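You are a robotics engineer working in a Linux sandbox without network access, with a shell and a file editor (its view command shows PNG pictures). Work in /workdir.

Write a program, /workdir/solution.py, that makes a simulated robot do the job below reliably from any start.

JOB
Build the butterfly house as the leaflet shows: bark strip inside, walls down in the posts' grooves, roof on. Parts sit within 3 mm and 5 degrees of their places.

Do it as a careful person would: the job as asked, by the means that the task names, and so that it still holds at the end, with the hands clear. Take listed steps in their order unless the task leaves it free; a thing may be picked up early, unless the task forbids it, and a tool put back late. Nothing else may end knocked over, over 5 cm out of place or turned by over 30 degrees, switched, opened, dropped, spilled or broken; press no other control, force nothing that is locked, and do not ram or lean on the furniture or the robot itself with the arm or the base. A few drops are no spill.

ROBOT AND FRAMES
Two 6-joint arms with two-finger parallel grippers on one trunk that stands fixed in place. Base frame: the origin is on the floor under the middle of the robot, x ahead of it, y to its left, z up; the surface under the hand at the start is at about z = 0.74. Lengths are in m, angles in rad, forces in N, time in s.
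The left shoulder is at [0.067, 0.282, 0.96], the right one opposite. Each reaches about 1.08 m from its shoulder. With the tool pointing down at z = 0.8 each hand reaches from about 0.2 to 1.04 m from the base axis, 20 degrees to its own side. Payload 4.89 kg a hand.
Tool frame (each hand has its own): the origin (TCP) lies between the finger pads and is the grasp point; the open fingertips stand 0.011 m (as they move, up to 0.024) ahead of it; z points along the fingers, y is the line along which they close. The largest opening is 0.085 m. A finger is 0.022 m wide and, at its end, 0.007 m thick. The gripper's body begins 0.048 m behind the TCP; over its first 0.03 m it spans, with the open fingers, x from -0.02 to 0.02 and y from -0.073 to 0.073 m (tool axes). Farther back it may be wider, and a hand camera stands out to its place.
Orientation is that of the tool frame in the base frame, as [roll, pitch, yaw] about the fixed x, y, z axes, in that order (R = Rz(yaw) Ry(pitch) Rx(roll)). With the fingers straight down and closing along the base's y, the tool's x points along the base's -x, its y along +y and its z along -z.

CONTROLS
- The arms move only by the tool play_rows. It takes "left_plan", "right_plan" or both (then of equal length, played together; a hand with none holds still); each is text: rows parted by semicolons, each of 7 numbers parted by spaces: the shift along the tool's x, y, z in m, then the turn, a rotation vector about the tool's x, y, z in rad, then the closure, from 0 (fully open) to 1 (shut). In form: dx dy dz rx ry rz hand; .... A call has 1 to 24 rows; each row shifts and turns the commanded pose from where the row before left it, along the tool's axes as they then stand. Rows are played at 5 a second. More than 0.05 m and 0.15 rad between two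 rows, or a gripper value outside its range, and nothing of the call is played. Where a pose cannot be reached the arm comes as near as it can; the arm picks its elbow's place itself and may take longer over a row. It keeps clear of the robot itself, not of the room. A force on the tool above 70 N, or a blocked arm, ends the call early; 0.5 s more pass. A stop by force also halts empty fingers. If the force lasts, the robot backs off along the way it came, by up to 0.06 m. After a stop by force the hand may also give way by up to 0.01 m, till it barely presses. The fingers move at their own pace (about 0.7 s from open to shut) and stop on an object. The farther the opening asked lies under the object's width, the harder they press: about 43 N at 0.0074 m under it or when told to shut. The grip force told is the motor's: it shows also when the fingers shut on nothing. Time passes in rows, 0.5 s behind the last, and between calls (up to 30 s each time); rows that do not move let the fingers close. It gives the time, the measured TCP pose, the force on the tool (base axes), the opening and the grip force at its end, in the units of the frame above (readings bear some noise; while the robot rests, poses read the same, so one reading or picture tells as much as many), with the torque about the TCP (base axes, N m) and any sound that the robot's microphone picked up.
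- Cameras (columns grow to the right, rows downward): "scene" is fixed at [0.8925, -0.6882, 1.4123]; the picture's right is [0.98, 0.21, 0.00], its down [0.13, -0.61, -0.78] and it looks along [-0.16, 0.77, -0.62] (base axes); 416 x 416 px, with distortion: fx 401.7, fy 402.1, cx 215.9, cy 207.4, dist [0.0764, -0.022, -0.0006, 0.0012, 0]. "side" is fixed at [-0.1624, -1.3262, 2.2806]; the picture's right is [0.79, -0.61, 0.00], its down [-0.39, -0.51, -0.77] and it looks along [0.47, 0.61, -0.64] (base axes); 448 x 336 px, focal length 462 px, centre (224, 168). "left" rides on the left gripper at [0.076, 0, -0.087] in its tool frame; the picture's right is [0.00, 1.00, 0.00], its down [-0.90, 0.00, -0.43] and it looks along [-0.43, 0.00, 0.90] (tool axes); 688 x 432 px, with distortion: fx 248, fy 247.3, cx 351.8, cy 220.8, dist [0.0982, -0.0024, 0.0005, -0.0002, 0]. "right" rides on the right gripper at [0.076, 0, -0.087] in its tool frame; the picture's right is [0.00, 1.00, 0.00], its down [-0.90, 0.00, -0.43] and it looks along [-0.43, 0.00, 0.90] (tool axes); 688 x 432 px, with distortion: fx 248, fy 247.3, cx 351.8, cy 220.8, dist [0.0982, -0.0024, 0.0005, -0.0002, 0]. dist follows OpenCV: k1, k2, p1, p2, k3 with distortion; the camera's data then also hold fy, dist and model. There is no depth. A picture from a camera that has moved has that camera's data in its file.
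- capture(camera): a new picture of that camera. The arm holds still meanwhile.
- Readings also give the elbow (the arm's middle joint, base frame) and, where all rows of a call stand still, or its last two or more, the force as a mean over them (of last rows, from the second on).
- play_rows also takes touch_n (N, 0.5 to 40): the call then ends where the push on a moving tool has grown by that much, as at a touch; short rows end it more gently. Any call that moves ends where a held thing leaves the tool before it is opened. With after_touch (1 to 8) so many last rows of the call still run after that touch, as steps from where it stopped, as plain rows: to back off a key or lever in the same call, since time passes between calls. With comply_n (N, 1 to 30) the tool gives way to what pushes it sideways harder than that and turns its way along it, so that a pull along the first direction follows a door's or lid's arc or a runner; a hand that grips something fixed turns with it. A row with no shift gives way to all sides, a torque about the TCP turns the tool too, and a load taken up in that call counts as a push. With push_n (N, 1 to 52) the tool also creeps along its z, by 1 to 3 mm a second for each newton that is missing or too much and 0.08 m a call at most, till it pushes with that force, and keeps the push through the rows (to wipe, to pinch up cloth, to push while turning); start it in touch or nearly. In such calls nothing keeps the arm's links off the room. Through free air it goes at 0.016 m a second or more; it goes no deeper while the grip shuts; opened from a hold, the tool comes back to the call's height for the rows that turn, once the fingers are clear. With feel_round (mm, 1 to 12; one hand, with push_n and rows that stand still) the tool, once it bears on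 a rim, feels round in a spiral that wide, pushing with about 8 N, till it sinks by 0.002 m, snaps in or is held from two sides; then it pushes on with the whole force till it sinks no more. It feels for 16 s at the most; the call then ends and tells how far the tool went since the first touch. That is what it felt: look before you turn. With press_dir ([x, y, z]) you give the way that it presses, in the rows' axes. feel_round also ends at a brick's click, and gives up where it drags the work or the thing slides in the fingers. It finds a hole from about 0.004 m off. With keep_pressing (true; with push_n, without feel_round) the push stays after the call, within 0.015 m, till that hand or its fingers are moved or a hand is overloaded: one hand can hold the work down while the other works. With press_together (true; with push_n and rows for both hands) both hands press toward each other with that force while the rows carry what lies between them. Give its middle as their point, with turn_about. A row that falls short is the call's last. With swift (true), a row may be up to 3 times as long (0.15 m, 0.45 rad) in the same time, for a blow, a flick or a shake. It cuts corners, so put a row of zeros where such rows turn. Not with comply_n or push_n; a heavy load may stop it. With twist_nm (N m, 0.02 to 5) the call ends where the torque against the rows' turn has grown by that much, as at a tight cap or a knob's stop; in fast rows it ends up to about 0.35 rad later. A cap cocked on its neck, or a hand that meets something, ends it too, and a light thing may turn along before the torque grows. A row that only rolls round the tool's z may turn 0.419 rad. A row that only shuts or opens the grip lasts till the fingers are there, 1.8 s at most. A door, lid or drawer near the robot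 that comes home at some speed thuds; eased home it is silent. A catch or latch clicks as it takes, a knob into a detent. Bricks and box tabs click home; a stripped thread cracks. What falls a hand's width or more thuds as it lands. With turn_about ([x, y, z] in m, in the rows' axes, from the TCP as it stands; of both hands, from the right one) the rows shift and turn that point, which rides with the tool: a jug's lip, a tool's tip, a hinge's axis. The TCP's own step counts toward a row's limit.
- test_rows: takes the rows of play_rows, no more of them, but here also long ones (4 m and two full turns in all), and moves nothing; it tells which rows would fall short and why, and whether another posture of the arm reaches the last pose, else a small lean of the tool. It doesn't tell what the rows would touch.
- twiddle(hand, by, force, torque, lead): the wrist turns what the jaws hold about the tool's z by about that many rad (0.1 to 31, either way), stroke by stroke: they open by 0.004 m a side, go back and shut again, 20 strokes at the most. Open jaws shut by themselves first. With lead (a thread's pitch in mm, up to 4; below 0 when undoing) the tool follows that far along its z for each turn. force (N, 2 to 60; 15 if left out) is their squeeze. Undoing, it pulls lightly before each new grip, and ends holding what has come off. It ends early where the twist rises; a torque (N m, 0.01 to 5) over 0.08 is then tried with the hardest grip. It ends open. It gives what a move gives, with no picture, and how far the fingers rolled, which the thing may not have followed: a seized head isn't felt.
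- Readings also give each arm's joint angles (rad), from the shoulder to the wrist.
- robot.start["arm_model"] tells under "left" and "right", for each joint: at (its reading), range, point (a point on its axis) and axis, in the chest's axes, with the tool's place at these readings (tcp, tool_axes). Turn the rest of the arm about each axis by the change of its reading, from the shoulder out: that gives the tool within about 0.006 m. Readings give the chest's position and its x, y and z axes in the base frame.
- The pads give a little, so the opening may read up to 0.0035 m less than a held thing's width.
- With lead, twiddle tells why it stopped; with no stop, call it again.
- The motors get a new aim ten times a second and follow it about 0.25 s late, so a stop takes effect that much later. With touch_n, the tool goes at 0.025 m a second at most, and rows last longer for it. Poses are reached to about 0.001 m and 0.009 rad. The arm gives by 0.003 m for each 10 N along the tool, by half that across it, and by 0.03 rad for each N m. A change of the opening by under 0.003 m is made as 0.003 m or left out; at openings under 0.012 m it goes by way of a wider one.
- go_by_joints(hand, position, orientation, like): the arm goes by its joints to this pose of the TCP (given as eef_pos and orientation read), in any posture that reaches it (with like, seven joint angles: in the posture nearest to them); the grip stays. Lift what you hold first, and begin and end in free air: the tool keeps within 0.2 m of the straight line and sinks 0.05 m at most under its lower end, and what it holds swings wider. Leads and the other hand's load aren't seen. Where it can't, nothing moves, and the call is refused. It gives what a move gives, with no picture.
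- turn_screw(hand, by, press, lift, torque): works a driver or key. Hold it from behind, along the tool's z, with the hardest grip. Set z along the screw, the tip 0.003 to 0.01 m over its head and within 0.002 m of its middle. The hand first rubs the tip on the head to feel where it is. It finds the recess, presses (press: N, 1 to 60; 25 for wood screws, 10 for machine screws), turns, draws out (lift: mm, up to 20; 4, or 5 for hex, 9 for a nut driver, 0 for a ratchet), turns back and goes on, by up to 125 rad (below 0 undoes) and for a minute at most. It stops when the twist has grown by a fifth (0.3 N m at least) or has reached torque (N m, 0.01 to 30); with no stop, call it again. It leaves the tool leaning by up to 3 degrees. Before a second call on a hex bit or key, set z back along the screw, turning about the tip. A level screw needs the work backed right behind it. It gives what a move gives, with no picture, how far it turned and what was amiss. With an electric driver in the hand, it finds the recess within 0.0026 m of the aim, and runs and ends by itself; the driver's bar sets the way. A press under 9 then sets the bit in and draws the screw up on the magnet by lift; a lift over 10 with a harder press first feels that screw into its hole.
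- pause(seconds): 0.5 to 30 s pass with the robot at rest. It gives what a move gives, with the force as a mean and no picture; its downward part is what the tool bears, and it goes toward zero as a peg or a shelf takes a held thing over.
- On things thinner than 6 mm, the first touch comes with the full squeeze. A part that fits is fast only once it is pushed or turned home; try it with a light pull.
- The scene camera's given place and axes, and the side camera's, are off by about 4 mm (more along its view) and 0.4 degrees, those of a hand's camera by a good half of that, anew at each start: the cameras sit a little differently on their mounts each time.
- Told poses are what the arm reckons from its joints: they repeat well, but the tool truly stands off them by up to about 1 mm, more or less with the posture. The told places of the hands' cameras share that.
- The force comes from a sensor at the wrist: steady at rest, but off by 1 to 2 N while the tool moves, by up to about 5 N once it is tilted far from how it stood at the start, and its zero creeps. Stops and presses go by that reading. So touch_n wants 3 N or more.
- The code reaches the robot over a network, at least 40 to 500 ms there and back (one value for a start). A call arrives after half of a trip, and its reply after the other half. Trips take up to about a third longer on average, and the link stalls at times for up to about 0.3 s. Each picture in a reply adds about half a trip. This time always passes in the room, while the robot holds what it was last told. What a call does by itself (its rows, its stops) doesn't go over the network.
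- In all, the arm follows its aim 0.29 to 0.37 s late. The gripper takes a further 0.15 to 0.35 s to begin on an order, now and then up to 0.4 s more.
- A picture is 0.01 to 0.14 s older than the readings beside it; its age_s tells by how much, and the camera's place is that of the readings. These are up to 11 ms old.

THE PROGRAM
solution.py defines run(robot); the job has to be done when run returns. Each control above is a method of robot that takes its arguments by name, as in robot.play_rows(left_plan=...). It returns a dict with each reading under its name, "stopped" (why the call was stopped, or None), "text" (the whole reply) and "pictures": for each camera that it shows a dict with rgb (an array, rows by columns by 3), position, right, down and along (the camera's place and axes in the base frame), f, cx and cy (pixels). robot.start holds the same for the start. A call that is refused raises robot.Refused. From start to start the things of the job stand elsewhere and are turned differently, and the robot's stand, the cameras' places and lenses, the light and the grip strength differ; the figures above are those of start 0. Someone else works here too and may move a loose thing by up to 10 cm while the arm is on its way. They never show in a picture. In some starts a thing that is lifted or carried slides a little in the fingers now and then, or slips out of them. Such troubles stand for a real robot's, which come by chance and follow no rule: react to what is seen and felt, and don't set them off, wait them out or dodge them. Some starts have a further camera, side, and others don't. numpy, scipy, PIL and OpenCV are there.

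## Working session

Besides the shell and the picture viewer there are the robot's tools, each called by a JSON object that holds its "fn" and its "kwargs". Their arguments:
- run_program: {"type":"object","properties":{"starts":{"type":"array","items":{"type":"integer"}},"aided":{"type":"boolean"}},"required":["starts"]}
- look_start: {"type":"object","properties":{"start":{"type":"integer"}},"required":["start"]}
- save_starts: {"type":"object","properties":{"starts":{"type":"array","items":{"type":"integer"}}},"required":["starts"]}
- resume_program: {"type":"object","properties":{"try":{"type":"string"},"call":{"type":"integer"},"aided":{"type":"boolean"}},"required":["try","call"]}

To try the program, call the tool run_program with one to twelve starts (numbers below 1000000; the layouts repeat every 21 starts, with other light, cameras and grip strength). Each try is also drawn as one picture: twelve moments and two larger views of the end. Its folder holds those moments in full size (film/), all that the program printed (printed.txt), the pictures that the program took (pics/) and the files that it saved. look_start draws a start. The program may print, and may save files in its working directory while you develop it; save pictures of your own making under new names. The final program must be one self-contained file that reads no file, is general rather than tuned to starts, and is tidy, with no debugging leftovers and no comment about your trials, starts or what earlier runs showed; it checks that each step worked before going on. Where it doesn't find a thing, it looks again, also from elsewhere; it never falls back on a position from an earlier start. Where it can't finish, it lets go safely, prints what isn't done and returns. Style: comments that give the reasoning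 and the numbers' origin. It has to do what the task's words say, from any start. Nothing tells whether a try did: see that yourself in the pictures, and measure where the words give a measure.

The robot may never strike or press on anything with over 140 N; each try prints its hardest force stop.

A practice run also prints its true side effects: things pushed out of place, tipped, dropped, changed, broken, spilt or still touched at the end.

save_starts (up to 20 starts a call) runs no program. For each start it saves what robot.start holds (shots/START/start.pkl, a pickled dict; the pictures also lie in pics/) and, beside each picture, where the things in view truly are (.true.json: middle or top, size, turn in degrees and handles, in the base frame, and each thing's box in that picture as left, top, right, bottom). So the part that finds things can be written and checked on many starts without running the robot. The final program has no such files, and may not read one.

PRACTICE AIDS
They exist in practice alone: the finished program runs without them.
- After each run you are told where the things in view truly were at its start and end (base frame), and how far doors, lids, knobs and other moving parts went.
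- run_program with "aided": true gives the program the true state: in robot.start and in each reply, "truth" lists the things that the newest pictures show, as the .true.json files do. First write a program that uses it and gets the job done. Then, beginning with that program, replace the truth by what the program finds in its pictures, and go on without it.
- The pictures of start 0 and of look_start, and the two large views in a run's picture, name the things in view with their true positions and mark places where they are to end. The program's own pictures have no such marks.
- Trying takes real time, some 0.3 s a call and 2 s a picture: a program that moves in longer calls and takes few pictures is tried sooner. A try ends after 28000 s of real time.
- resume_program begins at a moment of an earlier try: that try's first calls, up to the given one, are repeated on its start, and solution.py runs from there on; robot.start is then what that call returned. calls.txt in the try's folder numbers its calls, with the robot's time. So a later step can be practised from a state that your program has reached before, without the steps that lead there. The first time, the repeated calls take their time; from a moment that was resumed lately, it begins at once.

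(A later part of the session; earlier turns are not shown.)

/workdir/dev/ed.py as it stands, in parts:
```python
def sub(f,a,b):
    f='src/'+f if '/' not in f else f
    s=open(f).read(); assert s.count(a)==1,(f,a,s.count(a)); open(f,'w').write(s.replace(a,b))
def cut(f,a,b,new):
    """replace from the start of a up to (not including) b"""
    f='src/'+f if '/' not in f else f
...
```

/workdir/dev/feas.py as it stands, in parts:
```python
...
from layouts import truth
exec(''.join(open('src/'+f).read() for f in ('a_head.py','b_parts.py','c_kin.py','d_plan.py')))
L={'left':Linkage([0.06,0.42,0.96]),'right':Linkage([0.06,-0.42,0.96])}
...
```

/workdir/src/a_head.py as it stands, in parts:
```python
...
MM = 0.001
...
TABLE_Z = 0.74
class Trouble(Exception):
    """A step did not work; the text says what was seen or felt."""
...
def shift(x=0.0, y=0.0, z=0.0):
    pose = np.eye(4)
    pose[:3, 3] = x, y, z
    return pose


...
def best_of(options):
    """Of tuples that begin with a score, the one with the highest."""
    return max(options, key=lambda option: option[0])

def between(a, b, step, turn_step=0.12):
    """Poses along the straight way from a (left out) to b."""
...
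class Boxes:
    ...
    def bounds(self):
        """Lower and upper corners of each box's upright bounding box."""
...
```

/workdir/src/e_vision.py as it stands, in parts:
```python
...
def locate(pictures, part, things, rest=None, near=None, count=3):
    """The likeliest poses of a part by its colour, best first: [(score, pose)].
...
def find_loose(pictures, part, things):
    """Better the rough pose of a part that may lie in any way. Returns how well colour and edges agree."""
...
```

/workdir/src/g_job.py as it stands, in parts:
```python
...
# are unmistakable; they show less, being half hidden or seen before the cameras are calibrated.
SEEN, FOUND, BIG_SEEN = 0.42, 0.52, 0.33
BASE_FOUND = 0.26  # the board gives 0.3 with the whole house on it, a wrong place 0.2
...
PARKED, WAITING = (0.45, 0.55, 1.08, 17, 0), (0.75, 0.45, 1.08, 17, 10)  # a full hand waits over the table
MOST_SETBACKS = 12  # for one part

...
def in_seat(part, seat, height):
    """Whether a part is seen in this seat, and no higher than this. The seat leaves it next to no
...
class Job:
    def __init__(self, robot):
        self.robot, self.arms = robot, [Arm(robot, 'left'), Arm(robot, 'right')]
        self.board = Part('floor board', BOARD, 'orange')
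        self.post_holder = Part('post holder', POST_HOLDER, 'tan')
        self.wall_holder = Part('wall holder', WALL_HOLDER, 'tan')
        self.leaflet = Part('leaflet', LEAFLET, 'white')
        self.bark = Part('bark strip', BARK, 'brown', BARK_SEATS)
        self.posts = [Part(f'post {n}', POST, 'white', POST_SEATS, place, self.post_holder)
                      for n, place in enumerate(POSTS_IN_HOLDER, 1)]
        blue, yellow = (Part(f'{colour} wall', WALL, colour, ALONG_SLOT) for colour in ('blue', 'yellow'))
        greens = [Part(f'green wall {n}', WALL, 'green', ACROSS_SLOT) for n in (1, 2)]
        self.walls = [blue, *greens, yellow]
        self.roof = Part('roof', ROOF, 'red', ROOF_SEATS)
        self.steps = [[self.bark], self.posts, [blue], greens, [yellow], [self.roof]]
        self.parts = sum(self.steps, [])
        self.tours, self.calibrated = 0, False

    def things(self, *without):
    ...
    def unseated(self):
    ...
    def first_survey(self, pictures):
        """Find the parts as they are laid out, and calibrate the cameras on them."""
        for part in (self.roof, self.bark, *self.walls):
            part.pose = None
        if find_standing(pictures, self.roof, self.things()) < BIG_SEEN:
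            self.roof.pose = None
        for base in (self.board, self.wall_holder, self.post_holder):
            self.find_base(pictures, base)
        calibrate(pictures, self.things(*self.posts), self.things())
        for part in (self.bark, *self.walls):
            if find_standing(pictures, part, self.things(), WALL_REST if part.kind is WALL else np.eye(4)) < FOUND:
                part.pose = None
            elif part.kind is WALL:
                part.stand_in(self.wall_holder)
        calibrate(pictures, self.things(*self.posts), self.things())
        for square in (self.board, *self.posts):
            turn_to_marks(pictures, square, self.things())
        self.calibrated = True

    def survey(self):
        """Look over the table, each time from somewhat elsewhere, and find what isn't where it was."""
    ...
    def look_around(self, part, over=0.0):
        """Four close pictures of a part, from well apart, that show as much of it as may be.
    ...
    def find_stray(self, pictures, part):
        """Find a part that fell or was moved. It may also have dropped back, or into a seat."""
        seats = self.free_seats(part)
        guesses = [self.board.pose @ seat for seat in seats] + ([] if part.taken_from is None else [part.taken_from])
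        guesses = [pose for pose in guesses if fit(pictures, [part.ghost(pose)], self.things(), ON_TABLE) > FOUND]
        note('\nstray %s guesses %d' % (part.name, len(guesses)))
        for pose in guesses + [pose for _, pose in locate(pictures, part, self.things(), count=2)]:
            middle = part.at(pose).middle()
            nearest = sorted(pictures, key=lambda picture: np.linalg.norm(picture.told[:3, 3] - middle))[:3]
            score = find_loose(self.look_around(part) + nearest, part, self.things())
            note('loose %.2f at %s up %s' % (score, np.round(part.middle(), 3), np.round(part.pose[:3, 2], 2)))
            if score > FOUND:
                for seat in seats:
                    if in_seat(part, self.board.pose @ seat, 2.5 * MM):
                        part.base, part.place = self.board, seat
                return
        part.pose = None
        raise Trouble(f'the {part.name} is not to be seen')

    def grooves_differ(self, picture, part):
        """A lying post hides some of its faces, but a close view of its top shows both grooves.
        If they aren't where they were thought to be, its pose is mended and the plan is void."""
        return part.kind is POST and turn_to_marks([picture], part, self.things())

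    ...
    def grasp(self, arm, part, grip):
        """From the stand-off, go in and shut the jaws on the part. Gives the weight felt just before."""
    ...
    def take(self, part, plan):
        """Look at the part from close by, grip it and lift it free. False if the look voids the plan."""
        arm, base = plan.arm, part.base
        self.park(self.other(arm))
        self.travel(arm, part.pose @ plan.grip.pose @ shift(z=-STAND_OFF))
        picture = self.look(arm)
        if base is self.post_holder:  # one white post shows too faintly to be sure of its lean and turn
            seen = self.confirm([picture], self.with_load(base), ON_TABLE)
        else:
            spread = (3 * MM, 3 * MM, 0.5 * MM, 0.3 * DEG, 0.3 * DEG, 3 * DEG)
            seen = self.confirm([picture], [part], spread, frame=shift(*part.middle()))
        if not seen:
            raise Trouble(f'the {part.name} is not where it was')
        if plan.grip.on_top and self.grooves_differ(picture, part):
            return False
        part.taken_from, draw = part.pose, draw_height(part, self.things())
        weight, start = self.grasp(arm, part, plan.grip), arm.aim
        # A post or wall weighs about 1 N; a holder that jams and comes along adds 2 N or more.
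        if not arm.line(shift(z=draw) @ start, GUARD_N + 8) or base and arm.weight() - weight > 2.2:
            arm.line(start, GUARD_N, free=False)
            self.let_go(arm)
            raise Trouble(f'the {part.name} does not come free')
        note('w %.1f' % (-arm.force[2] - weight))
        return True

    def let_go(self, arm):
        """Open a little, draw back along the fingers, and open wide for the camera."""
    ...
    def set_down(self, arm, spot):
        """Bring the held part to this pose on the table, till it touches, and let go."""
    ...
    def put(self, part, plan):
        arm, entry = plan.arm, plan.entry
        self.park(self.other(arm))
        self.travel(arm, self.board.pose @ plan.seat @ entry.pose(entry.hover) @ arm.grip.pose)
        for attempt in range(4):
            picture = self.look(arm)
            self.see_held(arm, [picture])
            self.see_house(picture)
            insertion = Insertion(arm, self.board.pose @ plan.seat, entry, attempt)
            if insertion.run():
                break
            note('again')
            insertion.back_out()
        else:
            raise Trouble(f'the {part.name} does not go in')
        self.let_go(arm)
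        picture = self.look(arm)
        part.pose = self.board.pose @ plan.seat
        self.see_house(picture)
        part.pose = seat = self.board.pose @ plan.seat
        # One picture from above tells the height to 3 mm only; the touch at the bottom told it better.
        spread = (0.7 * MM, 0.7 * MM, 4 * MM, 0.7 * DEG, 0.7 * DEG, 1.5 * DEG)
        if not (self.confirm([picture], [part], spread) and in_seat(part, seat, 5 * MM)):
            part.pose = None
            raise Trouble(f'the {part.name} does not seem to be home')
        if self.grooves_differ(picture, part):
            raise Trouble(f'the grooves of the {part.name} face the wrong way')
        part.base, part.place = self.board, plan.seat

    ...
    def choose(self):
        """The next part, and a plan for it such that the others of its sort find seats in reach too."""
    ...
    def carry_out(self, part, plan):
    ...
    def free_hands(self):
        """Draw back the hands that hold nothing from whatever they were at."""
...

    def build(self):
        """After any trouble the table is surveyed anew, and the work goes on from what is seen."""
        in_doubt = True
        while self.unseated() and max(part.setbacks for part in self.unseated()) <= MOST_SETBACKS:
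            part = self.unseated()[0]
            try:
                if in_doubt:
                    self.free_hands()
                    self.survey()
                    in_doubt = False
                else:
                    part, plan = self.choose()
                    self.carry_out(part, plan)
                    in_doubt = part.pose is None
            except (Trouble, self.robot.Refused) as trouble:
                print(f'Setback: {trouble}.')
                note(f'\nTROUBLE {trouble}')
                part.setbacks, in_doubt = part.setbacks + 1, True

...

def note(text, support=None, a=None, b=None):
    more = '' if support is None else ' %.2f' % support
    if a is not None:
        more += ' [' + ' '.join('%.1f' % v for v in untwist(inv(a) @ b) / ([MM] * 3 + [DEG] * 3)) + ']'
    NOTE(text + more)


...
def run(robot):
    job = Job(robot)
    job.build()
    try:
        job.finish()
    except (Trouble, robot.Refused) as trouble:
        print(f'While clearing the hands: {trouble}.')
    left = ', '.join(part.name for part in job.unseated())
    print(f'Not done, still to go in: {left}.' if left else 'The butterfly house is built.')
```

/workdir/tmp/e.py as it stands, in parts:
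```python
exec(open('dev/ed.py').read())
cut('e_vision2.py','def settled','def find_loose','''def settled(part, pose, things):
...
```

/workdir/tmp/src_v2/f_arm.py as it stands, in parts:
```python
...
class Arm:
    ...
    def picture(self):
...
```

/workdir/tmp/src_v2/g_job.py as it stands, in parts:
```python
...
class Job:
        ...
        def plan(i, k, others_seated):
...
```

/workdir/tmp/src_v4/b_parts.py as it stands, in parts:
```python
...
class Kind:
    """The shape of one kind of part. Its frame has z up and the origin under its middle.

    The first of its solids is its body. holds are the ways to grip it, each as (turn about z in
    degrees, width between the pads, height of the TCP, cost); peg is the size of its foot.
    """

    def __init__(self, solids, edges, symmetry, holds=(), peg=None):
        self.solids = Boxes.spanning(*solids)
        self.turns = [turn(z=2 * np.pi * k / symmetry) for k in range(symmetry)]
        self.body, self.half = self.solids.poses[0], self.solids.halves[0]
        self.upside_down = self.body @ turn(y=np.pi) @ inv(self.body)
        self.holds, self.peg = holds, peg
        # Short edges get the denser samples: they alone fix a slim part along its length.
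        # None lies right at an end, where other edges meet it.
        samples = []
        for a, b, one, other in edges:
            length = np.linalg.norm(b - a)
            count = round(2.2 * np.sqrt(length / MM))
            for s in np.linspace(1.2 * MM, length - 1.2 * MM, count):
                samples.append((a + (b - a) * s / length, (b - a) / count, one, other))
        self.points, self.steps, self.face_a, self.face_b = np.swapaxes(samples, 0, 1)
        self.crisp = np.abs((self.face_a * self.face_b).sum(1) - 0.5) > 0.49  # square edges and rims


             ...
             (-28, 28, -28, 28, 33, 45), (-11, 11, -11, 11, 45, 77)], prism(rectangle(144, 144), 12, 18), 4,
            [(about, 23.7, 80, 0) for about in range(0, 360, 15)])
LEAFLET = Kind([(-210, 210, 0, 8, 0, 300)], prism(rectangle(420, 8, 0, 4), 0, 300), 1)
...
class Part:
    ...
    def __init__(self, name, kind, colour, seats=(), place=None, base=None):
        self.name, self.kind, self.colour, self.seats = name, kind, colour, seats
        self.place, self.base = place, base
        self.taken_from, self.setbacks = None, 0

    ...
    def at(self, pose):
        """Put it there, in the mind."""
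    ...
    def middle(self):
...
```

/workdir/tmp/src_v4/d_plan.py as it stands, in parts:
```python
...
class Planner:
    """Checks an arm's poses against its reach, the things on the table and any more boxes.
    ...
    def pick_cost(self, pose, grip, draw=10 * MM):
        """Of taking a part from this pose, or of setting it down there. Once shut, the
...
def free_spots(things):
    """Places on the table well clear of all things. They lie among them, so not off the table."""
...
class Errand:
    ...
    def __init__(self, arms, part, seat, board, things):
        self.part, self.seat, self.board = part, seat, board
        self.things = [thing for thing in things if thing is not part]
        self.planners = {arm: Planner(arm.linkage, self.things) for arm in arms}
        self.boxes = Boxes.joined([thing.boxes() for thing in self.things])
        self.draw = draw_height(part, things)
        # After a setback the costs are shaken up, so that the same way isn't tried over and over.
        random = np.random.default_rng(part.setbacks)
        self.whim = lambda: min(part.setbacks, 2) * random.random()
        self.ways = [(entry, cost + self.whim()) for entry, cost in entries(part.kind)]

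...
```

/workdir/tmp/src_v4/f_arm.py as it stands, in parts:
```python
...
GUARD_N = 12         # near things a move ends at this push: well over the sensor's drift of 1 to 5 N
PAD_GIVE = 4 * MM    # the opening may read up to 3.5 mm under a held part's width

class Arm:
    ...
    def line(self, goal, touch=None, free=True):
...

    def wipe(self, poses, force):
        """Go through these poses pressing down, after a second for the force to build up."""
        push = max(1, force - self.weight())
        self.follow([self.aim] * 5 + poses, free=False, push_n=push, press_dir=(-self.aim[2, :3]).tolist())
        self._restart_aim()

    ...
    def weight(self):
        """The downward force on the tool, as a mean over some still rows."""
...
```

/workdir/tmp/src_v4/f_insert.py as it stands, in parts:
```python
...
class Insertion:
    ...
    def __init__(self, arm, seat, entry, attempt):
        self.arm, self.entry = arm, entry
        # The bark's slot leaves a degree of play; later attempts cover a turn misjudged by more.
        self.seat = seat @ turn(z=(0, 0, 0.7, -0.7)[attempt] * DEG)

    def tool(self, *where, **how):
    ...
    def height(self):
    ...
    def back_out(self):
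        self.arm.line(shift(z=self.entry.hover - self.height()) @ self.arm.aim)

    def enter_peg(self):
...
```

```bash
cd /workdir && cat > tmp/e1.py <<'E'
exec(open('dev/ed.py').read())
sub('f_arm.py','''    def wipe(self''','''    def draw(self, height, weight):
        """Lift the held part, which should leave about this weight on the tool. False, and back
        down, if it is jammed and what it sticks in comes along."""
        start = self.aim
        for pose in between(start, shift(z=height) @ start, 0.035):
            if not self.line(pose, GUARD_N + 8) or self.weight() > weight + JAM_N:
                self.line(start, GUARD_N, free=False)
                return False
        return True

    def wipe(self''')
sub('f_arm.py','''PAD_GIVE =''','''JAM_N = 1.7          # a holder or the house weighs more than this, the sensor's error at rest is less
PAD_GIVE =''')
sub('b_parts.py','''    def __init__(self, solids, edges, symmetry, holds=(), peg=None):''','''    def __init__(self, solids, edges, symmetry, holds=(), peg=None, weight=0.6):''')
sub('b_parts.py','''self.holds, self.peg = holds, peg''','''self.holds, self.peg, self.weight = holds, peg, weight''')
sub('b_parts.py','''peg is the size of its foot.
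''','''peg is the size of its foot, and
    weight is in N, as the wrist reads it.
''')
sub('b_parts.py','''for about in range(0, 360, 15)])''','''for about in range(0, 360, 15)], weight=2.4)''')
cut('g_job.py','''        weight, start = self.grasp(''','''            self.let_go(arm)
            raise Trouble(f'the {part.name} does not come free')''','''        weight = self.grasp(arm, part, plan.grip)
        if not arm.draw(draw, weight + part.kind.weight):
''')
sub('g_job.py','''            insertion.back_out()
''','''            if not insertion.back_out():
                self.let_go(arm)
                raise Trouble(f'the {part.name} is jammed')
''')
sub('f_insert.py','''        self.arm.line(shift(z=self.entry.hover - self.height()) @ self.arm.aim)
''','''        return self.arm.draw(self.entry.hover - self.height(), self.weight + 0.5)
''')
sub('f_insert.py','''        self.arm, self.entry = arm, entry
''','''        self.arm, self.entry, self.weight = arm, entry, -arm.force[2]
''')
cut('g_job.py','    def build(self):','def note(','''    def attempt(self, step, *arguments):
        """Whether a step went through without trouble."""
        try:
            step(*arguments)
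        except (Trouble, self.robot.Refused) as trouble:
            print(f'Setback: {trouble}.')
            note(f'\\nTROUBLE {trouble}')
            return False
        return True

    def advance(self):
        """Get the next part one stage nearer to its seat; survey first if anything is in doubt."""
        self.part = self.unseated()[0]
        if self.in_doubt or any(part.pose is None for part in self.unseated()):
            self.free_hands()
            self.survey()
        if self.unseated():  # the last part may have fallen right into its seat
            self.part, plan = self.choose()
            self.carry_out(self.part, plan)

    def build(self):
        """After any trouble the table is surveyed anew, and the work goes on from what is seen."""
        while self.unseated() and max(part.setbacks for part in self.unseated()) <= MOST_SETBACKS:
            self.in_doubt = not self.attempt(self.advance)
            self.part.setbacks += self.in_doubt

    def lay_down(self, arm):
        """Leave the held part on the table, turned as it is."""
        part = arm.part
        level = shift(*-part.middle() * [1, 1, 0]) @ part.pose
        level = shift(z=TABLE_Z - part.kind.solids.at(level).bounds()[0][:, 2].min()) @ level
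        spots = [shift(x, y) @ level for x, y in free_spots(self.things(part))]
        if not spots:
            raise Trouble(f'there is no room for the {part.name}')
        planner = Planner(arm.linkage, self.things(part))
        self.set_down(arm, min(spots, key=lambda spot: planner.pick_cost(spot, arm.grip)))

    def finish(self):
        """Lay down what is still in a hand, and take both hands away."""
        self.attempt(self.free_hands)
        for arm in self.arms:
            if arm.part:
                self.attempt(self.lay_down, arm)
        for arm in self.arms:
            self.attempt(self.park, arm)


''')
sub('g_job.py','''    try:
        job.finish()
    except (Trouble, robot.Refused) as trouble:
        print(f'While clearing the hands: {trouble}.')
''','''    job.finish()
''')
sub('g_job.py','''        self.tours, self.calibrated = 0, False
''','''        self.part = self.bark  # the one being worked on
        self.tours, self.calibrated, self.in_doubt = 0, False, True
''')
E
python tmp/e1.py; grep -h -o "w [0-9.-]*;" runs/031*/notes.txt runs/028*/notes.txt | sort | uniq -c | sort -k3 -n | awk '{printf "%s:%s ", $3,$1}'; echo; grep -n "" runs/031_start30/notes.txt | sed -n '3,16p;36,46p' | cut -c1-520
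```

```text
-0.5;:1 -0.3;:1 -0.2;:2 -0.1;:2 0.0;:4 0.1;:2 0.2;:10 0.3;:6 0.4;:8 0.5;:10 0.6;:17 0.64;:1 0.65;:2 0.68;:1 0.69;:1 0.70;:1 0.7;:12 0.71;:1 0.72;:6 0.73;:3 0.74;:5 0.75;:7 0.76;:4 0.8;:24 0.9;:15 1.0;:16 1.1;:14 1.2;:14 1.3;:9 1.4;:5 1.5;:3 1.7;:3 1.9;:5 2.0;:2 2.1;:1 2.2;:1 2.3;:2 2.4;:4 2.5;:3 
3:bark strip left cost 0.0 w 12 z [ 0.26  0.   -0.97] [-1. -1.]@25; bark st 0.75 [0.9 0.3 -0.2 -0.1 -0.2 -1.5]; w 1.0; DROP bark strip; 
4:TROUBLE the bark strip slipped out of the left hand@35; 
5:survey@38; floor b 0.73 [-0.1 0.2 0.3 0.0 0.0 -0.1]; wall ho 0.74 [-0.1 0.5 0.2 0.0 0.0 -0.0]; post ho 0.73 [0.2 0.1 0.2 0.0 0.0 -0.0]; 
6:stray bark strip guesses 0@61; 0.88/-0.02 1.05/0.02; loose 0.53 at [1.233 0.491 0.789] up [-0.63 -0.64  0.45]; 
7:TROUBLE no grip on the bark strip is in reach@70; 
8:survey@70; floor b 0.77 [0.3 -0.3 -0.3 0.0 0.0 0.2]; wall ho 0.62 [0.3 -0.8 -0.1 0.0 0.0 -0.0]; post ho 0.69 [-0.4 -0.0 -0.5 0.0 0.0 0.1]; missing bark strip; 
9:stray bark strip guesses 0@94; 1.41/0.25 1.18/-0.10; loose 0.70 at [0.626 0.049 0.746] up [-0.97  0.25 -0.  ]; 
10:bark strip left cost 4.6 w 40 z [0. 1. 0.] passed@105; 
11:bark strip right cost 0.3 w 12 z [ 0.09  0.   -1.  ] [-1.  1.]@105; bark st 0.76 [0.2 0.5 -0.4 0.2 0.1 0.0]; w 1.3; held 0.68 [0.0 -0.1 1.8 -0.1 -0.9 -0.1]; bark st 0.80 [0.8 -1.2 -0.9 1.0 0.2 0.8]; held 0.60 [0.0 -0.6 -0.5 -0.1 -0.1 0.0]; floor b 0.65 [-0.3 -0.6 0.4 0.0 0.0 -0.0]; touch 1 err -2.1 F 0.1; slide 1 h -8.2 F [-0.5 -0.8 -0.1]; home 1 0.0 F [-0.7  0.   0.3]; floor b 0.71 [-1.9 2.0 0.2 0.0 0.0 0.0]; bark st 0.63 [0.2 -0.3 -3.1 0.2 0.8 0.3]; 
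12:post 1 left cost 0.4 w 24 z [-0.   -0.17 -0.98] [-1. -1.]@140; post ho 0.75 [0.4 0.0 0.7 0.0 0.0 -0.1]; w 0.7; held 0.66 [0.6 0.3 1.5 0.2 -0.5 -0.0]; floor b 0.74 [-0.0 1.1 0.1 0.0 0.0 -0.0]; touch 1 err 0.5 F 1.0; slide 1 h -7.5 F [ 0.   0.2 -1.1]; home 1 0.4 F [-0.5 -1.1  1.3]; floor b 0.69 [-2.9 2.4 0.1 0.0 0.0 0.2]; post 1 0.81 [-0.2 -0.1 -0.6 0.2 0.1 0.2]; 
13:post 2 left cost 0.4 w 24 z [ 0.    0.34 -0.94] [-1. -1.]@161; post ho 0.81 [-0.2 0.2 -0.2 0.0 0.0 -0.0]; w 0.6; held 0.57 [-0.3 0.4 2.1 -0.1 -0.8 -0.0]; floor b 0.70 [0.2 0.7 -0.3 0.0 0.0 0.1]; touch 1 err -0.0 F -0.4; slide 1 h -7.9 F [-0.7  0.9 -0.4]; home 1 0.2 F [-0.5  0.5 -0.4]; floor b 0.69 [2.7 1.7 0.4 0.0 0.0 0.3]; post 2 0.64 [0.3 0.1 -0.4 -0.2 0.1 -0.2]; 
14:post 3 left cost 0.3 w 24 z [-0.42  0.   -0.91] [-1. -1.]@180; post ho 0.82 [0.2 -0.1 -0.4 0.0 0.0 0.0]; w 1.1; held 0.75 [0.2 0.3 7.9 0.1 -2.3 -0.1]; floor b 0.76 [-0.3 -0.4 -0.4 0.0 0.0 -0.1]; touch 1 err -1.1 F 0.7; slide 1 h -7.9 F [-0.2  0.8 -0.7]; home 1 0.5 F [0.7 0.4 0.1]; floor b 0.72 [1.9 -2.3 -0.1 0.0 0.0 0.1]; post 3 0.59 [-0.0 0.1 -0.2 0.1 -0.0 -1.7]; 
15:post 4 left cost 0.6 w 24 z [-0.   -0.5  -0.87] [1. 1.]@199; post ho 0.81 [-0.2 0.0 0.1 0.0 0.0 -0.0]; w 0.4; DROP post 4; 
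16:TROUBLE the post 4 slipped out of the left hand@208; 
36:yellow wall right cost 0.0 w 6 z [ 0.26  0.   -0.97] [1. 0.]@542; yellow  0.84 [-0.2 -0.2 -0.1 0.3 0.1 -0.1]; w 1.4; DROP yellow wall; 
37:TROUBLE the yellow wall slipped out of the right hand@551; 
38:survey@554; floor b 0.65 [-0.0 -0.3 -0.1 0.0 0.0 0.1]; wall ho 0.83 [-0.2 0.1 0.3 0.0 0.0 0.0]; post ho 0.78 [0.1 -0.1 -0.0 0.0 0.0 0.0]; 
39:stray yellow wall guesses 0@578; 1.51/0.32 1.47/-0.22; loose 0.75 at [ 0.783 -0.331  0.743] up [-0.33 -0.94  0.  ]; 
40:yellow wall right cost 5.5 w 79 z [0. 1. 0.] passed@591; 
41:yellow wall left cost 0.5 w 6 z [ 0.26  0.   -0.97] [1. 0.]@591; yellow  0.87 [-1.0 0.8 -1.0 0.5 0.2 -0.0]; w 1.4; held 0.84 [-0.6 -0.2 -0.4 -0.2 -0.3 0.2]; yellow  0.79 [0.4 0.2 0.6 -0.3 -0.2 0.3]; held 0.72 [0.4 0.5 -0.1 0.2 0.0 -0.3]; floor b 0.70 [1.0 0.5 0.7 0.0 0.0 -0.0]; peck -3.5 -0.2 h -9.8; peck 1.5 -0.6 h -18.1; home 1 -0.7 F [0.1 0.3 1.3]; floor b 0.68 [0.2 -0.3 -0.5 0.0 0.0 -0.1]; yellow  0.77 [0.0 0.1 1.5 -0.3 0.0 -0.3]; 
42:roof left cost 0.0 w 24 z [ 0.26  0.   -0.97] [0. 0.]@629; roof 0.75 [-0.2 -0.4 0.1 0.0 0.0 -0.1]; w 2.3; DROP roof; 
43:TROUBLE the roof slipped out of the left hand@639; 
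44:survey@642; floor b 0.67 [-0.9 -0.6 -0.3 0.0 0.0 0.0]; wall ho 0.67 [0.6 -0.3 -0.0 0.0 0.0 -0.0]; post ho 0.70 [-0.5 0.8 -0.3 0.0 0.0 0.4]; 
45:stray roof guesses 0@666; 1.58/0.80 1.56/-0.05; loose 0.79 at [0.775 0.078 0.759] up [0.01 0.08 1.  ]; 
46:roof left cost 0.5 w 24 z [ 0.13  0.22 -0.97] [0. 0.]@679; roof 0.79 [-0.4 0.1 0.3 0.1 -0.0 -0.0]; w 2.5; held 0.85 [-0.1 0.2 0.7 -0.2 0.1 0.0]; floor b 0.81 [0.3 0.4 -0.0 0.0 0.0 -0.1]; home 1 -0.5 F [-0.5 -0.1  1. ]; floor b 0.82 [-0.3 -1.0 -0.1 0.0 0.0 0.1]; roof 0.85 [-0.0 0.1 -0.8 -0.2 0.1 -0.3]; 
```

```bash
cd /workdir && cat > tmp/e1.py <<'E'
exec(open('dev/ed.py').read())
cut('g_job.py','''        for pose in guesses + [pose for _, pose in locate(''','    def grooves_differ','''        options = [(FOUND, None)]
        for pose in guesses + [pose for _, pose in locate(pictures, part, self.things(), count=2)]:
            middle = part.at(pose).middle()
            nearest = sorted(pictures, key=lambda picture: np.linalg.norm(picture.told[:3, 3] - middle))[:3]
            score = find_loose(self.look_around(part) + nearest, part, self.things())
            note('loose %.2f at %s up %s' % (score, np.round(part.middle(), 3), np.round(part.pose[:3, 2], 2)))
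            options.append((score, part.pose))
            if score > SURE:
                break
        _, part.pose = best_of(options)
        if part.pose is None:
            part.tries += 3  # more than four searches would show nothing new
            raise Trouble(f'the {part.name} is not to be seen')
        for seat in seats:
            if in_seat(part, self.board.pose @ seat, 2.5 * MM):
                part.base, part.place = self.board, seat

''')
sub('g_job.py','SEEN, FOUND, BIG_SEEN = 0.42, 0.52, 0.33','SEEN, FOUND, SURE, BIG_SEEN = 0.42, 0.52, 0.6, 0.33')
sub('g_job.py','''        part.pose = None
        part.setbacks += 1
''','''        part.pose = None
''')
sub('g_job.py','''        while self.unseated() and max(part.setbacks for part in self.unseated()) <= MOST_SETBACKS:
            self.in_doubt = not self.attempt(self.advance)
            self.part.setbacks += self.in_doubt
''','''        while self.unseated() and max(part.tries for part in self.unseated()) < MOST_TRIES:
            self.in_doubt = not self.attempt(self.advance)
            self.part.tries += 1
''')
sub('g_job.py','MOST_SETBACKS = 12  # for one part','MOST_TRIES = 16  # for one part; each fall takes two or three')
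sub('b_parts.py','self.taken_from, self.setbacks = None, 0','self.taken_from, self.tries = None, 0')
sub('d_plan.py','''        # After a setback the costs are shaken up, so that the same way isn't tried over and over.
        random = np.random.default_rng(part.setbacks)
        self.whim = lambda: min(part.setbacks, 2) * random.random()''','''        # From the second try on the costs are shaken up, so that one way isn't tried over and over.
        random = np.random.default_rng(part.tries)
        self.whim = lambda: min(part.tries, 2) * random.random()''')
E
python tmp/e1.py; grep -n "setbacks" src/*.py dev/*.py; dev/build.sh; python -c "
import pyflakes" 2>&1
```

```text
1986 solution.py
Traceback (most recent call last):
  File "<string>", line 2, in <module>
    import pyflakes
ModuleNotFoundError: No module named 'pyflakes'
```

{"fn": "run_program", "kwargs": {"starts": [50,52,53,54,55,56,58,60], "aided": true}}

```text
start 50: the program ran to its end; ended at 596 s after 241 calls; force stops 0; side effects: none; picture: runs/032_start50/film.png
truly, at the start (base frame, m): cedar floor board middle [0.769, -0.032, 0.75], turned 77.0 degrees; grooved post middle [0.915, 0.354, 0.822], turned 106.0 degrees; grooved post middle [0.93, 0.301, 0.822], turned -164.0 degrees; grooved post middle [0.945, 0.248, 0.822], turned 106.0 degrees; grooved post middle [0.96, 0.195, 0.822], turned 16.0 degrees; bark strip middle [0.839, 0.141, 0.792], turned -143.0 degrees; yellow wall panel middle [0.692, -0.246, 0.807], turned -85.0 degrees; green wall panel middle [0.703, -0.365, 0.807], turned -85.0 degrees; green wall panel middle [0.802, -0.236, 0.807], turned -85.0 degrees; blue wall panel middle [0.812, -0.356, 0.807], turned -85.0 degrees; red roof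 middle [0.738, 0.299, 0.778], turned -107.0 degrees; wall holder middle [0.752, -0.301, 0.755], turned -85.0 degrees
truly, at the end (base frame, m): cedar floor board middle [0.764, -0.026, 0.75], turned 77.0 degrees; grooved post middle [0.71, -0.06, 0.812], turned -13.0 degrees; grooved post middle [0.73, 0.028, 0.812], turned -103.0 degrees; grooved post middle [0.818, 0.008, 0.812], turned 167.0 degrees; grooved post middle [0.798, -0.08, 0.812], turned 77.0 degrees; bark strip middle [0.765, -0.026, 0.797], turned -103.0 degrees; yellow wall panel middle [0.721, -0.015, 0.819], turned 77.0 degrees; green wall panel middle [0.754, -0.07, 0.819], turned 167.0 degrees; green wall panel middle [0.774, 0.018, 0.819], turned 167.0 degrees; blue wall panel middle [0.808, -0.036, 0.819], turned -103.0 degrees; red roof middle [0.765, -0.025, 0.906], turned 77.0 degrees
The butterfly house is built.
calls 242 pictures 40 cpu 45

start 52: the program ran to its end; ended at 742 s after 303 calls; force stops 0; side effects: none; picture: runs/032_start52/film.png
truly, at the start (base frame, m): cedar floor board middle [0.889, -0.119, 0.75], turned -176.0 degrees; grooved post middle [0.912, 0.266, 0.822], turned 85.0 degrees; grooved post middle [0.908, 0.211, 0.822], turned 175.0 degrees; grooved post middle [0.903, 0.156, 0.822], turned 85.0 degrees; grooved post middle [0.898, 0.101, 0.822], turned -5.0 degrees; bark strip middle [0.733, -0.03, 0.792], turned -164.0 degrees; yellow wall panel middle [0.756, -0.304, 0.807], turned -76.0 degrees; green wall panel middle [0.786, -0.42, 0.807], turned -76.0 degrees; green wall panel middle [0.863, -0.277, 0.807], turned -76.0 degrees; blue wall panel middle [0.893, -0.393, 0.807], turned -76.0 degrees; red roof middle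 [0.737, 0.196, 0.778], turned -175.0 degrees
truly, at the end (base frame, m): cedar floor board middle [0.881, -0.119, 0.75], turned -177.0 degrees; grooved post middle [0.923, -0.071, 0.812], turned -177.0 degrees; grooved post middle [0.833, -0.076, 0.812], turned -87.0 degrees; grooved post middle [0.838, -0.166, 0.812], turned 4.0 degrees; grooved post middle [0.928, -0.161, 0.812], turned 93.0 degrees; bark strip middle [0.881, -0.119, 0.797], turned -177.0 degrees; yellow wall panel middle [0.883, -0.164, 0.819], turned -177.0 degrees; green wall panel middle [0.836, -0.122, 0.819], turned -87.0 degrees; green wall panel middle [0.926, -0.117, 0.819], turned -86.0 degrees; blue wall panel middle [0.878, -0.074, 0.819], turned -178.0 degrees; red roof middle [0.88, -0.119, 0.906], turned -177.0 degrees
Setback: the roof slipped out of the right hand.
The butterfly house is built.
calls 304 pictures 56 cpu 57

start 53: the program ran to its end; ended at 639 s after 267 calls; force stops 0; side effects: none; picture: runs/032_start53/film.png
truly, at the start (base frame, m): cedar floor board middle [0.905, -0.127, 0.75], turned 78.0 degrees; grooved post middle [0.914, 0.253, 0.822], turned 86.0 degrees; grooved post middle [0.91, 0.198, 0.822], turned 176.0 degrees; grooved post middle [0.906, 0.143, 0.822], turned 86.0 degrees; grooved post middle [0.903, 0.088, 0.822], turned -4.0 degrees; bark strip middle [0.998, 0.0, 0.792], turned -46.0 degrees; yellow wall panel middle [0.748, -0.331, 0.807], turned -82.0 degrees; green wall panel middle [0.765, -0.45, 0.807], turned -82.0 degrees; green wall panel middle [0.857, -0.316, 0.807], turned -82.0 degrees; blue wall panel middle [0.874, -0.434, 0.807], turned -82.0 degrees; red roof middle [0.724, 0.127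, 0.778], turned -163.0 degrees; wall holder middle [0.811, -0.383, 0.755], turned -82.0 degrees
truly, at the end (base frame, m): cedar floor board middle [0.899, -0.136, 0.75], turned 78.0 degrees; grooved post middle [0.953, -0.101, 0.812], turned 168.0 degrees; grooved post middle [0.865, -0.082, 0.812], turned -102.0 degrees; grooved post middle [0.934, -0.189, 0.812], turned 78.0 degrees; grooved post middle [0.845, -0.17, 0.812], turned -12.0 degrees; bark strip middle [0.899, -0.135, 0.797], turned -102.0 degrees; yellow wall panel middle [0.856, -0.127, 0.819], turned -103.0 degrees; green wall panel middle [0.909, -0.092, 0.819], turned -12.0 degrees; green wall panel middle [0.889, -0.179, 0.819], turned -12.0 degrees; blue wall panel middle [0.943, -0.146, 0.819], turned -102.0 degrees; red roof middle [0.9, -0.135, 0.906], turned -102.0 degrees
The butterfly house is built.
calls 268 pictures 44 cpu 48

start 54: the program ran to its end; ended at 600 s after 248 calls; force stops 0; side effects: none; picture: runs/032_start54/film.png
truly, at the start (base frame, m): cedar floor board middle [0.858, -0.047, 0.75], turned -56.0 degrees; grooved post middle [0.919, 0.366, 0.822], turned 92.0 degrees; grooved post middle [0.922, 0.312, 0.822], turned -178.0 degrees; grooved post middle [0.924, 0.257, 0.822], turned 92.0 degrees; grooved post middle [0.926, 0.202, 0.822], turned 2.0 degrees; bark strip middle [1.016, 0.196, 0.792], turned 10.0 degrees; yellow wall panel middle [0.741, -0.247, 0.807], turned -98.0 degrees; green wall panel middle [0.723, -0.366, 0.807], turned -98.0 degrees; green wall panel middle [0.85, -0.263, 0.807], turned -98.0 degrees; blue wall panel middle [0.832, -0.382, 0.807], turned -98.0 degrees; red roof middle [0.744, 0.231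, 0.778], turned -40.0 degrees; wall holder middle [0.786, -0.315, 0.755], turned -98.0 degrees; post holder middle [0.924, 0.252, 0.755], turned -88.0 degrees
truly, at the end (base frame, m): cedar floor board middle [0.847, -0.045, 0.75], turned -56.0 degrees; grooved post middle [0.909, -0.057, 0.812], turned 124.0 degrees; grooved post middle [0.784, -0.033, 0.812], turned -55.0 degrees; grooved post middle [0.858, 0.018, 0.812], turned -146.0 degrees; grooved post middle [0.835, -0.108, 0.812], turned 34.0 degrees; bark strip middle [0.847, -0.045, 0.797], turned -56.0 degrees; yellow wall panel middle [0.884, -0.019, 0.819], turned -56.0 degrees; green wall panel middle [0.821, -0.007, 0.819], turned 35.0 degrees; green wall panel middle [0.871, -0.083, 0.819], turned -146.0 degrees; blue wall panel middle [0.809, -0.07, 0.819], turned 124.0 degrees; red roof middle [0.847, -0.045, 0.906], turned 34.0 degrees
The butterfly house is built.
calls 249 pictures 40 cpu 45

start 55: the program ran to its end; ended at 556 s after 233 calls; force stops 0; side effects: none; picture: runs/032_start55/film.png
truly, at the start (base frame, m): cedar floor board middle [0.754, 0.062, 0.75], turned 129.0 degrees; grooved post middle [0.918, 0.355, 0.822], turned 108.0 degrees; grooved post middle [0.935, 0.303, 0.822], turned -162.0 degrees; grooved post middle [0.952, 0.251, 0.822], turned 108.0 degrees; grooved post middle [0.969, 0.198, 0.822], turned 18.0 degrees; bark strip middle [0.856, 0.521, 0.792], turned -23.0 degrees; yellow wall panel middle [0.858, -0.181, 0.807], turned -118.0 degrees; green wall panel middle [0.802, -0.287, 0.807], turned -118.0 degrees; green wall panel middle [0.955, -0.233, 0.807], turned -118.0 degrees; blue wall panel middle [0.899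, -0.338, 0.807], turned -118.0 degrees; red roof middle [0.714, 0.305, 0.778], turned -86.0 degrees; wall holder middle [0.878, -0.26, 0.755], turned -118.0 degrees; post holder middle [0.953, 0.246, 0.755], turned -72.0 degrees
truly, at the end (base frame, m): cedar floor board middle [0.751, 0.062, 0.75], turned 129.0 degrees; grooved post middle [0.744, -0.001, 0.812], turned 39.0 degrees; grooved post middle [0.687, 0.069, 0.812], turned -51.0 degrees; grooved post middle [0.757, 0.126, 0.812], turned -141.0 degrees; grooved post middle [0.814, 0.055, 0.812], turned 129.0 degrees; bark strip middle [0.751, 0.063, 0.797], turned -51.0 degrees; yellow wall panel middle [0.785, 0.091, 0.819], turned -52.0 degrees; green wall panel middle [0.779, 0.027, 0.819], turned 39.0 degrees; green wall panel middle [0.722, 0.097, 0.819], turned -141.0 degrees; blue wall panel middle [0.715, 0.035, 0.819], turned 129.0 degrees; red roof middle [0.75, 0.063, 0.906], turned 129.0 degrees
The butterfly house is built.
calls 234 pictures 40 cpu 45

start 56: the program ran to its end; ended at 934 s after 386 calls; force stops 0; side effects: none; picture: runs/032_start56/film.png
truly, at the start (base frame, m): cedar floor board middle [0.871, 0.016, 0.75], turned -13.0 degrees; grooved post middle [0.93, 0.402, 0.822], turned 99.0 degrees; grooved post middle [0.938, 0.348, 0.822], turned -171.0 degrees; grooved post middle [0.947, 0.294, 0.822], turned 99.0 degrees; grooved post middle [0.955, 0.239, 0.822], turned 9.0 degrees; bark strip middle [0.676, 0.08, 0.792], turned 84.0 degrees; yellow wall panel middle [0.81, -0.174, 0.807], turned -100.0 degrees; green wall panel middle [0.789, -0.292, 0.807], turned -100.0 degrees; green wall panel middle [0.918, -0.193, 0.807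], turned -100.0 degrees; blue wall panel middle [0.898, -0.311, 0.807], turned -100.0 degrees; red roof middle [0.778, 0.348, 0.778], turned -93.0 degrees; post holder middle [0.947, 0.289, 0.755], turned -81.0 degrees
truly, at the end (base frame, m): cedar floor board middle [0.868, 0.015, 0.75], turned -12.0 degrees; grooved post middle [0.815, -0.02, 0.812], turned -12.0 degrees; grooved post middle [0.833, 0.069, 0.813], turned -102.0 degrees; grooved post middle [0.921, 0.05, 0.812], turned 168.0 degrees; grooved post middle [0.903, -0.038, 0.813], turned 78.0 degrees; bark strip middle [0.868, 0.015, 0.797], turned -12.0 degrees; yellow wall panel middle [0.876, 0.06, 0.82], turned 168.0 degrees; green wall panel middle [0.913, 0.006, 0.82], turned 79.0 degrees; green wall panel middle [0.824, 0.025, 0.82], turned -101.0 degrees; blue wall panel middle [0.859, -0.029, 0.82], turned 168.0 degrees; red roof middle [0.868, 0.016, 0.907], turned 168.0 degrees
Setback: the post 4 slipped out of the left hand.
Setback: the roof slipped out of the left hand.
The butterfly house is built.
calls 387 pictures 78 cpu 70

start 58: the program ran to its end; ended at 578 s after 253 calls; force stops 0; side effects: none; picture: runs/032_start58/film.png
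truly, at the start (base frame, m): cedar floor board middle [0.821, -0.048, 0.75], turned 156.0 degrees; grooved post middle [0.916, 0.341, 0.822], turned 90.0 degrees; grooved post middle [0.916, 0.286, 0.822], turned 180.0 degrees; grooved post middle [0.916, 0.231, 0.822], turned 90.0 degrees; grooved post middle [0.916, 0.176, 0.822], turned 0.0 degrees; bark strip middle [0.991, 0.169, 0.792], turned 14.0 degrees; yellow wall panel middle [0.806, -0.336, 0.807], turned -59.0 degrees; green wall panel middle [0.868, -0.438, 0.807], turned -59.0 degrees; green wall panel middle [0.9, -0.279, 0.807], turned -59.0 degrees; blue wall panel middle [0.962, -0.381, 0.807], turned -59.0 degrees; red roof middle [0.745, 0.214, 0.778], turned -153.0 degrees; post holder middle [0.916, 0.226, 0.755], turned -90.0 degrees
truly, at the end (base frame, m): cedar floor board middle [0.82, -0.048, 0.75], turned 156.0 degrees; grooved post middle [0.797, 0.012, 0.812], turned -114.0 degrees; grooved post middle [0.761, -0.071, 0.812], turned -24.0 degrees; grooved post middle [0.88, -0.024, 0.812], turned 156.0 degrees; grooved post middle [0.844, -0.107, 0.812], turned 67.0 degrees; bark strip middle [0.821, -0.048, 0.797], turned -24.0 degrees; yellow wall panel middle [0.839, -0.006, 0.819], turned 157.0 degrees; green wall panel middle [0.779, -0.029, 0.819], turned -114.0 degrees; green wall panel middle [0.862, -0.066, 0.819], turned 66.0 degrees; blue wall panel middle [0.802, -0.089, 0.819], turned -23.0 degrees; red roof middle [0.82, -0.047, 0.906], turned -24.0 degrees
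The butterfly house is built.
calls 254 pictures 41 cpu 45

start 60: the program ran to its end; ended at 613 s after 254 calls; force stops 0; side effects: none; picture: runs/032_start60/film.png
truly, at the start (base frame, m): cedar floor board middle [0.747, -0.178, 0.75], turned -176.0 degrees; grooved post middle [0.898, 0.265, 0.822], turned 80.0 degrees; grooved post middle [0.888, 0.211, 0.822], turned 170.0 degrees; grooved post middle [0.879, 0.156, 0.822], turned 80.0 degrees; grooved post middle [0.87, 0.102, 0.822], turned -10.0 degrees; bark strip middle [0.689, 0.026, 0.792], turned 155.0 degrees; yellow wall panel middle [0.896, -0.23, 0.807], turned -84.0 degrees; green wall panel middle [0.907, -0.35, 0.807], turned -84.0 degrees; green wall panel middle [1.005, -0.22, 0.807], turned -84.0 degrees; blue wall panel middle [1.017, -0.339, 0.807], turned -84.0 degrees; red roof middle [0.706, 0.13, 0.778], turned 178.0 degrees; post holder middle [0.878, 0.151, 0.755], turned -100.0 degrees
truly, at the end (base frame, m): cedar floor board middle [0.739, -0.175, 0.75], turned -175.0 degrees; grooved post middle [0.69, -0.134, 0.812], turned -85.0 degrees; grooved post middle [0.78, -0.127, 0.812], turned -175.0 degrees; grooved post middle [0.787, -0.216, 0.812], turned 95.0 degrees; grooved post middle [0.697, -0.224, 0.812], turned 5.0 degrees; bark strip middle [0.738, -0.175, 0.797], turned 5.0 degrees; yellow wall panel middle [0.734, -0.131, 0.819], turned -175.0 degrees; green wall panel middle [0.693, -0.178, 0.819], turned -84.0 degrees; green wall panel middle [0.783, -0.172, 0.819], turned -86.0 degrees; blue wall panel middle [0.742, -0.22, 0.819], turned 5.0 degrees; red roof middle [0.738, -0.176, 0.906], turned -175.0 degrees
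The butterfly house is built.
calls 255 pictures 41 cpu 46
```

```bash
cd /workdir; ls runs/032_start56; for s in 52 56; do grep -A4 "slipped" runs/032_start$s/notes.txt | cut -c1-330; done; grep -c "again" runs/032*/notes.txt
```

```text
calls.txt
film
film.png
log.pkl
notes.txt
pics
printed.txt
solution.py
TROUBLE the roof slipped out of the right hand@244; 
survey@247; floor b 0.66 [-0.1 -0.1 -0.5 0.0 0.0 0.0]; wall ho 0.82 [0.1 0.2 0.8 0.0 0.0 -0.0]; post ho 0.82 [0.1 0.2 0.0 0.0 0.0 0.0]; 
stray roof guesses 1@272; 1.59/0.53 1.56/-0.05; loose 0.79 at [0.735 0.198 0.755] up [0. 0. 1.]; 
roof right cost 0.6 w 24 z [-0.11  0.41 -0.91] [0. 0.]@283; roof 0.86 [0.4 -0.2 -0.2 0.1 0.1 0.0]; w 2.4; held 0.85 [-0.5 -0.3 0.5 -0.0 0.2 0.2]; floor b 0.82 [0.0 0.1 -0.0 0.0 0.0 0.1]; home 1 -0.6 F [0.7 0.3 1.7]; floor b 0.79 [0.2 0.5 0.0 0.0 0.0 -0.3]; roof 0.85 [-0.4 -0.1 -0.1 -0.2 -0.2 0.1]; 
TROUBLE the post 4 slipped out of the left hand@130; 
survey@133; floor b 0.66 [1.0 0.2 0.8 0.0 0.0 -0.1]; wall ho 0.79 [0.5 0.4 0.2 0.0 0.0 -0.0]; post ho 0.79 [0.2 0.5 0.3 0.0 0.0 -0.0]; 
stray post 4 guesses 0@156; 1.28/0.12 1.11/-0.01 1.10/-0.03 1.27/0.08 1.10/-0.05 1.28/0.04 1.28/0.01 1.05/-0.10; loose 0.64 at [0.839 0.004 0.772] up [-0.89  0.46 -0.  ]; 
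post 4 right cost 8.9 w 24 z [ 0.5   0.   -0.87] passed@169; 
post 4 left cost 3.9 w 24 z [0. 1. 0.] passed@169; 
--
TROUBLE the roof slipped out of the left hand@327; 
survey@330; floor b 0.69 [0.7 0.3 0.1 0.0 0.0 -0.0]; wall ho 0.75 [-0.4 -0.3 0.7 0.0 0.0 0.0]; post ho 0.63 [-0.2 -0.1 0.1 0.0 0.0 0.0]; 
stray roof guesses 0@354; 1.58/0.85 1.57/-0.05; loose 0.79 at [0.806 0.355 0.755] up [-0. -0.  1.]; 
roof left cost 0.5 w 24 z [ 0.13  0.22 -0.97] [0. 0.]@366; roof 0.84 [0.0 -1.0 0.3 -0.0 -0.0 -0.1]; w 1.4; held 0.85 [0.5 -0.5 1.2 -0.4 -0.5 1.5]; floor b 0.79 [-0.0 -0.1 -0.0 0.0 0.0 0.1]; home 1 0.7 F [ 1.2 -1.   1.6]; floor b 0.80 [0.9 -0.0 0.0 0.0 0.0 -0.0]; roof 0.85 [0.0 -0.8 -1.2 -0.1 -0.1 -0.5]; 
runs/032_start50/notes.txt:0
runs/032_start52/notes.txt:1
runs/032_start53/notes.txt:1
runs/032_start54/notes.txt:0
runs/032_start55/notes.txt:0
runs/032_start56/notes.txt:1
runs/032_start58/notes.txt:1
runs/032_start60/notes.txt:1
```

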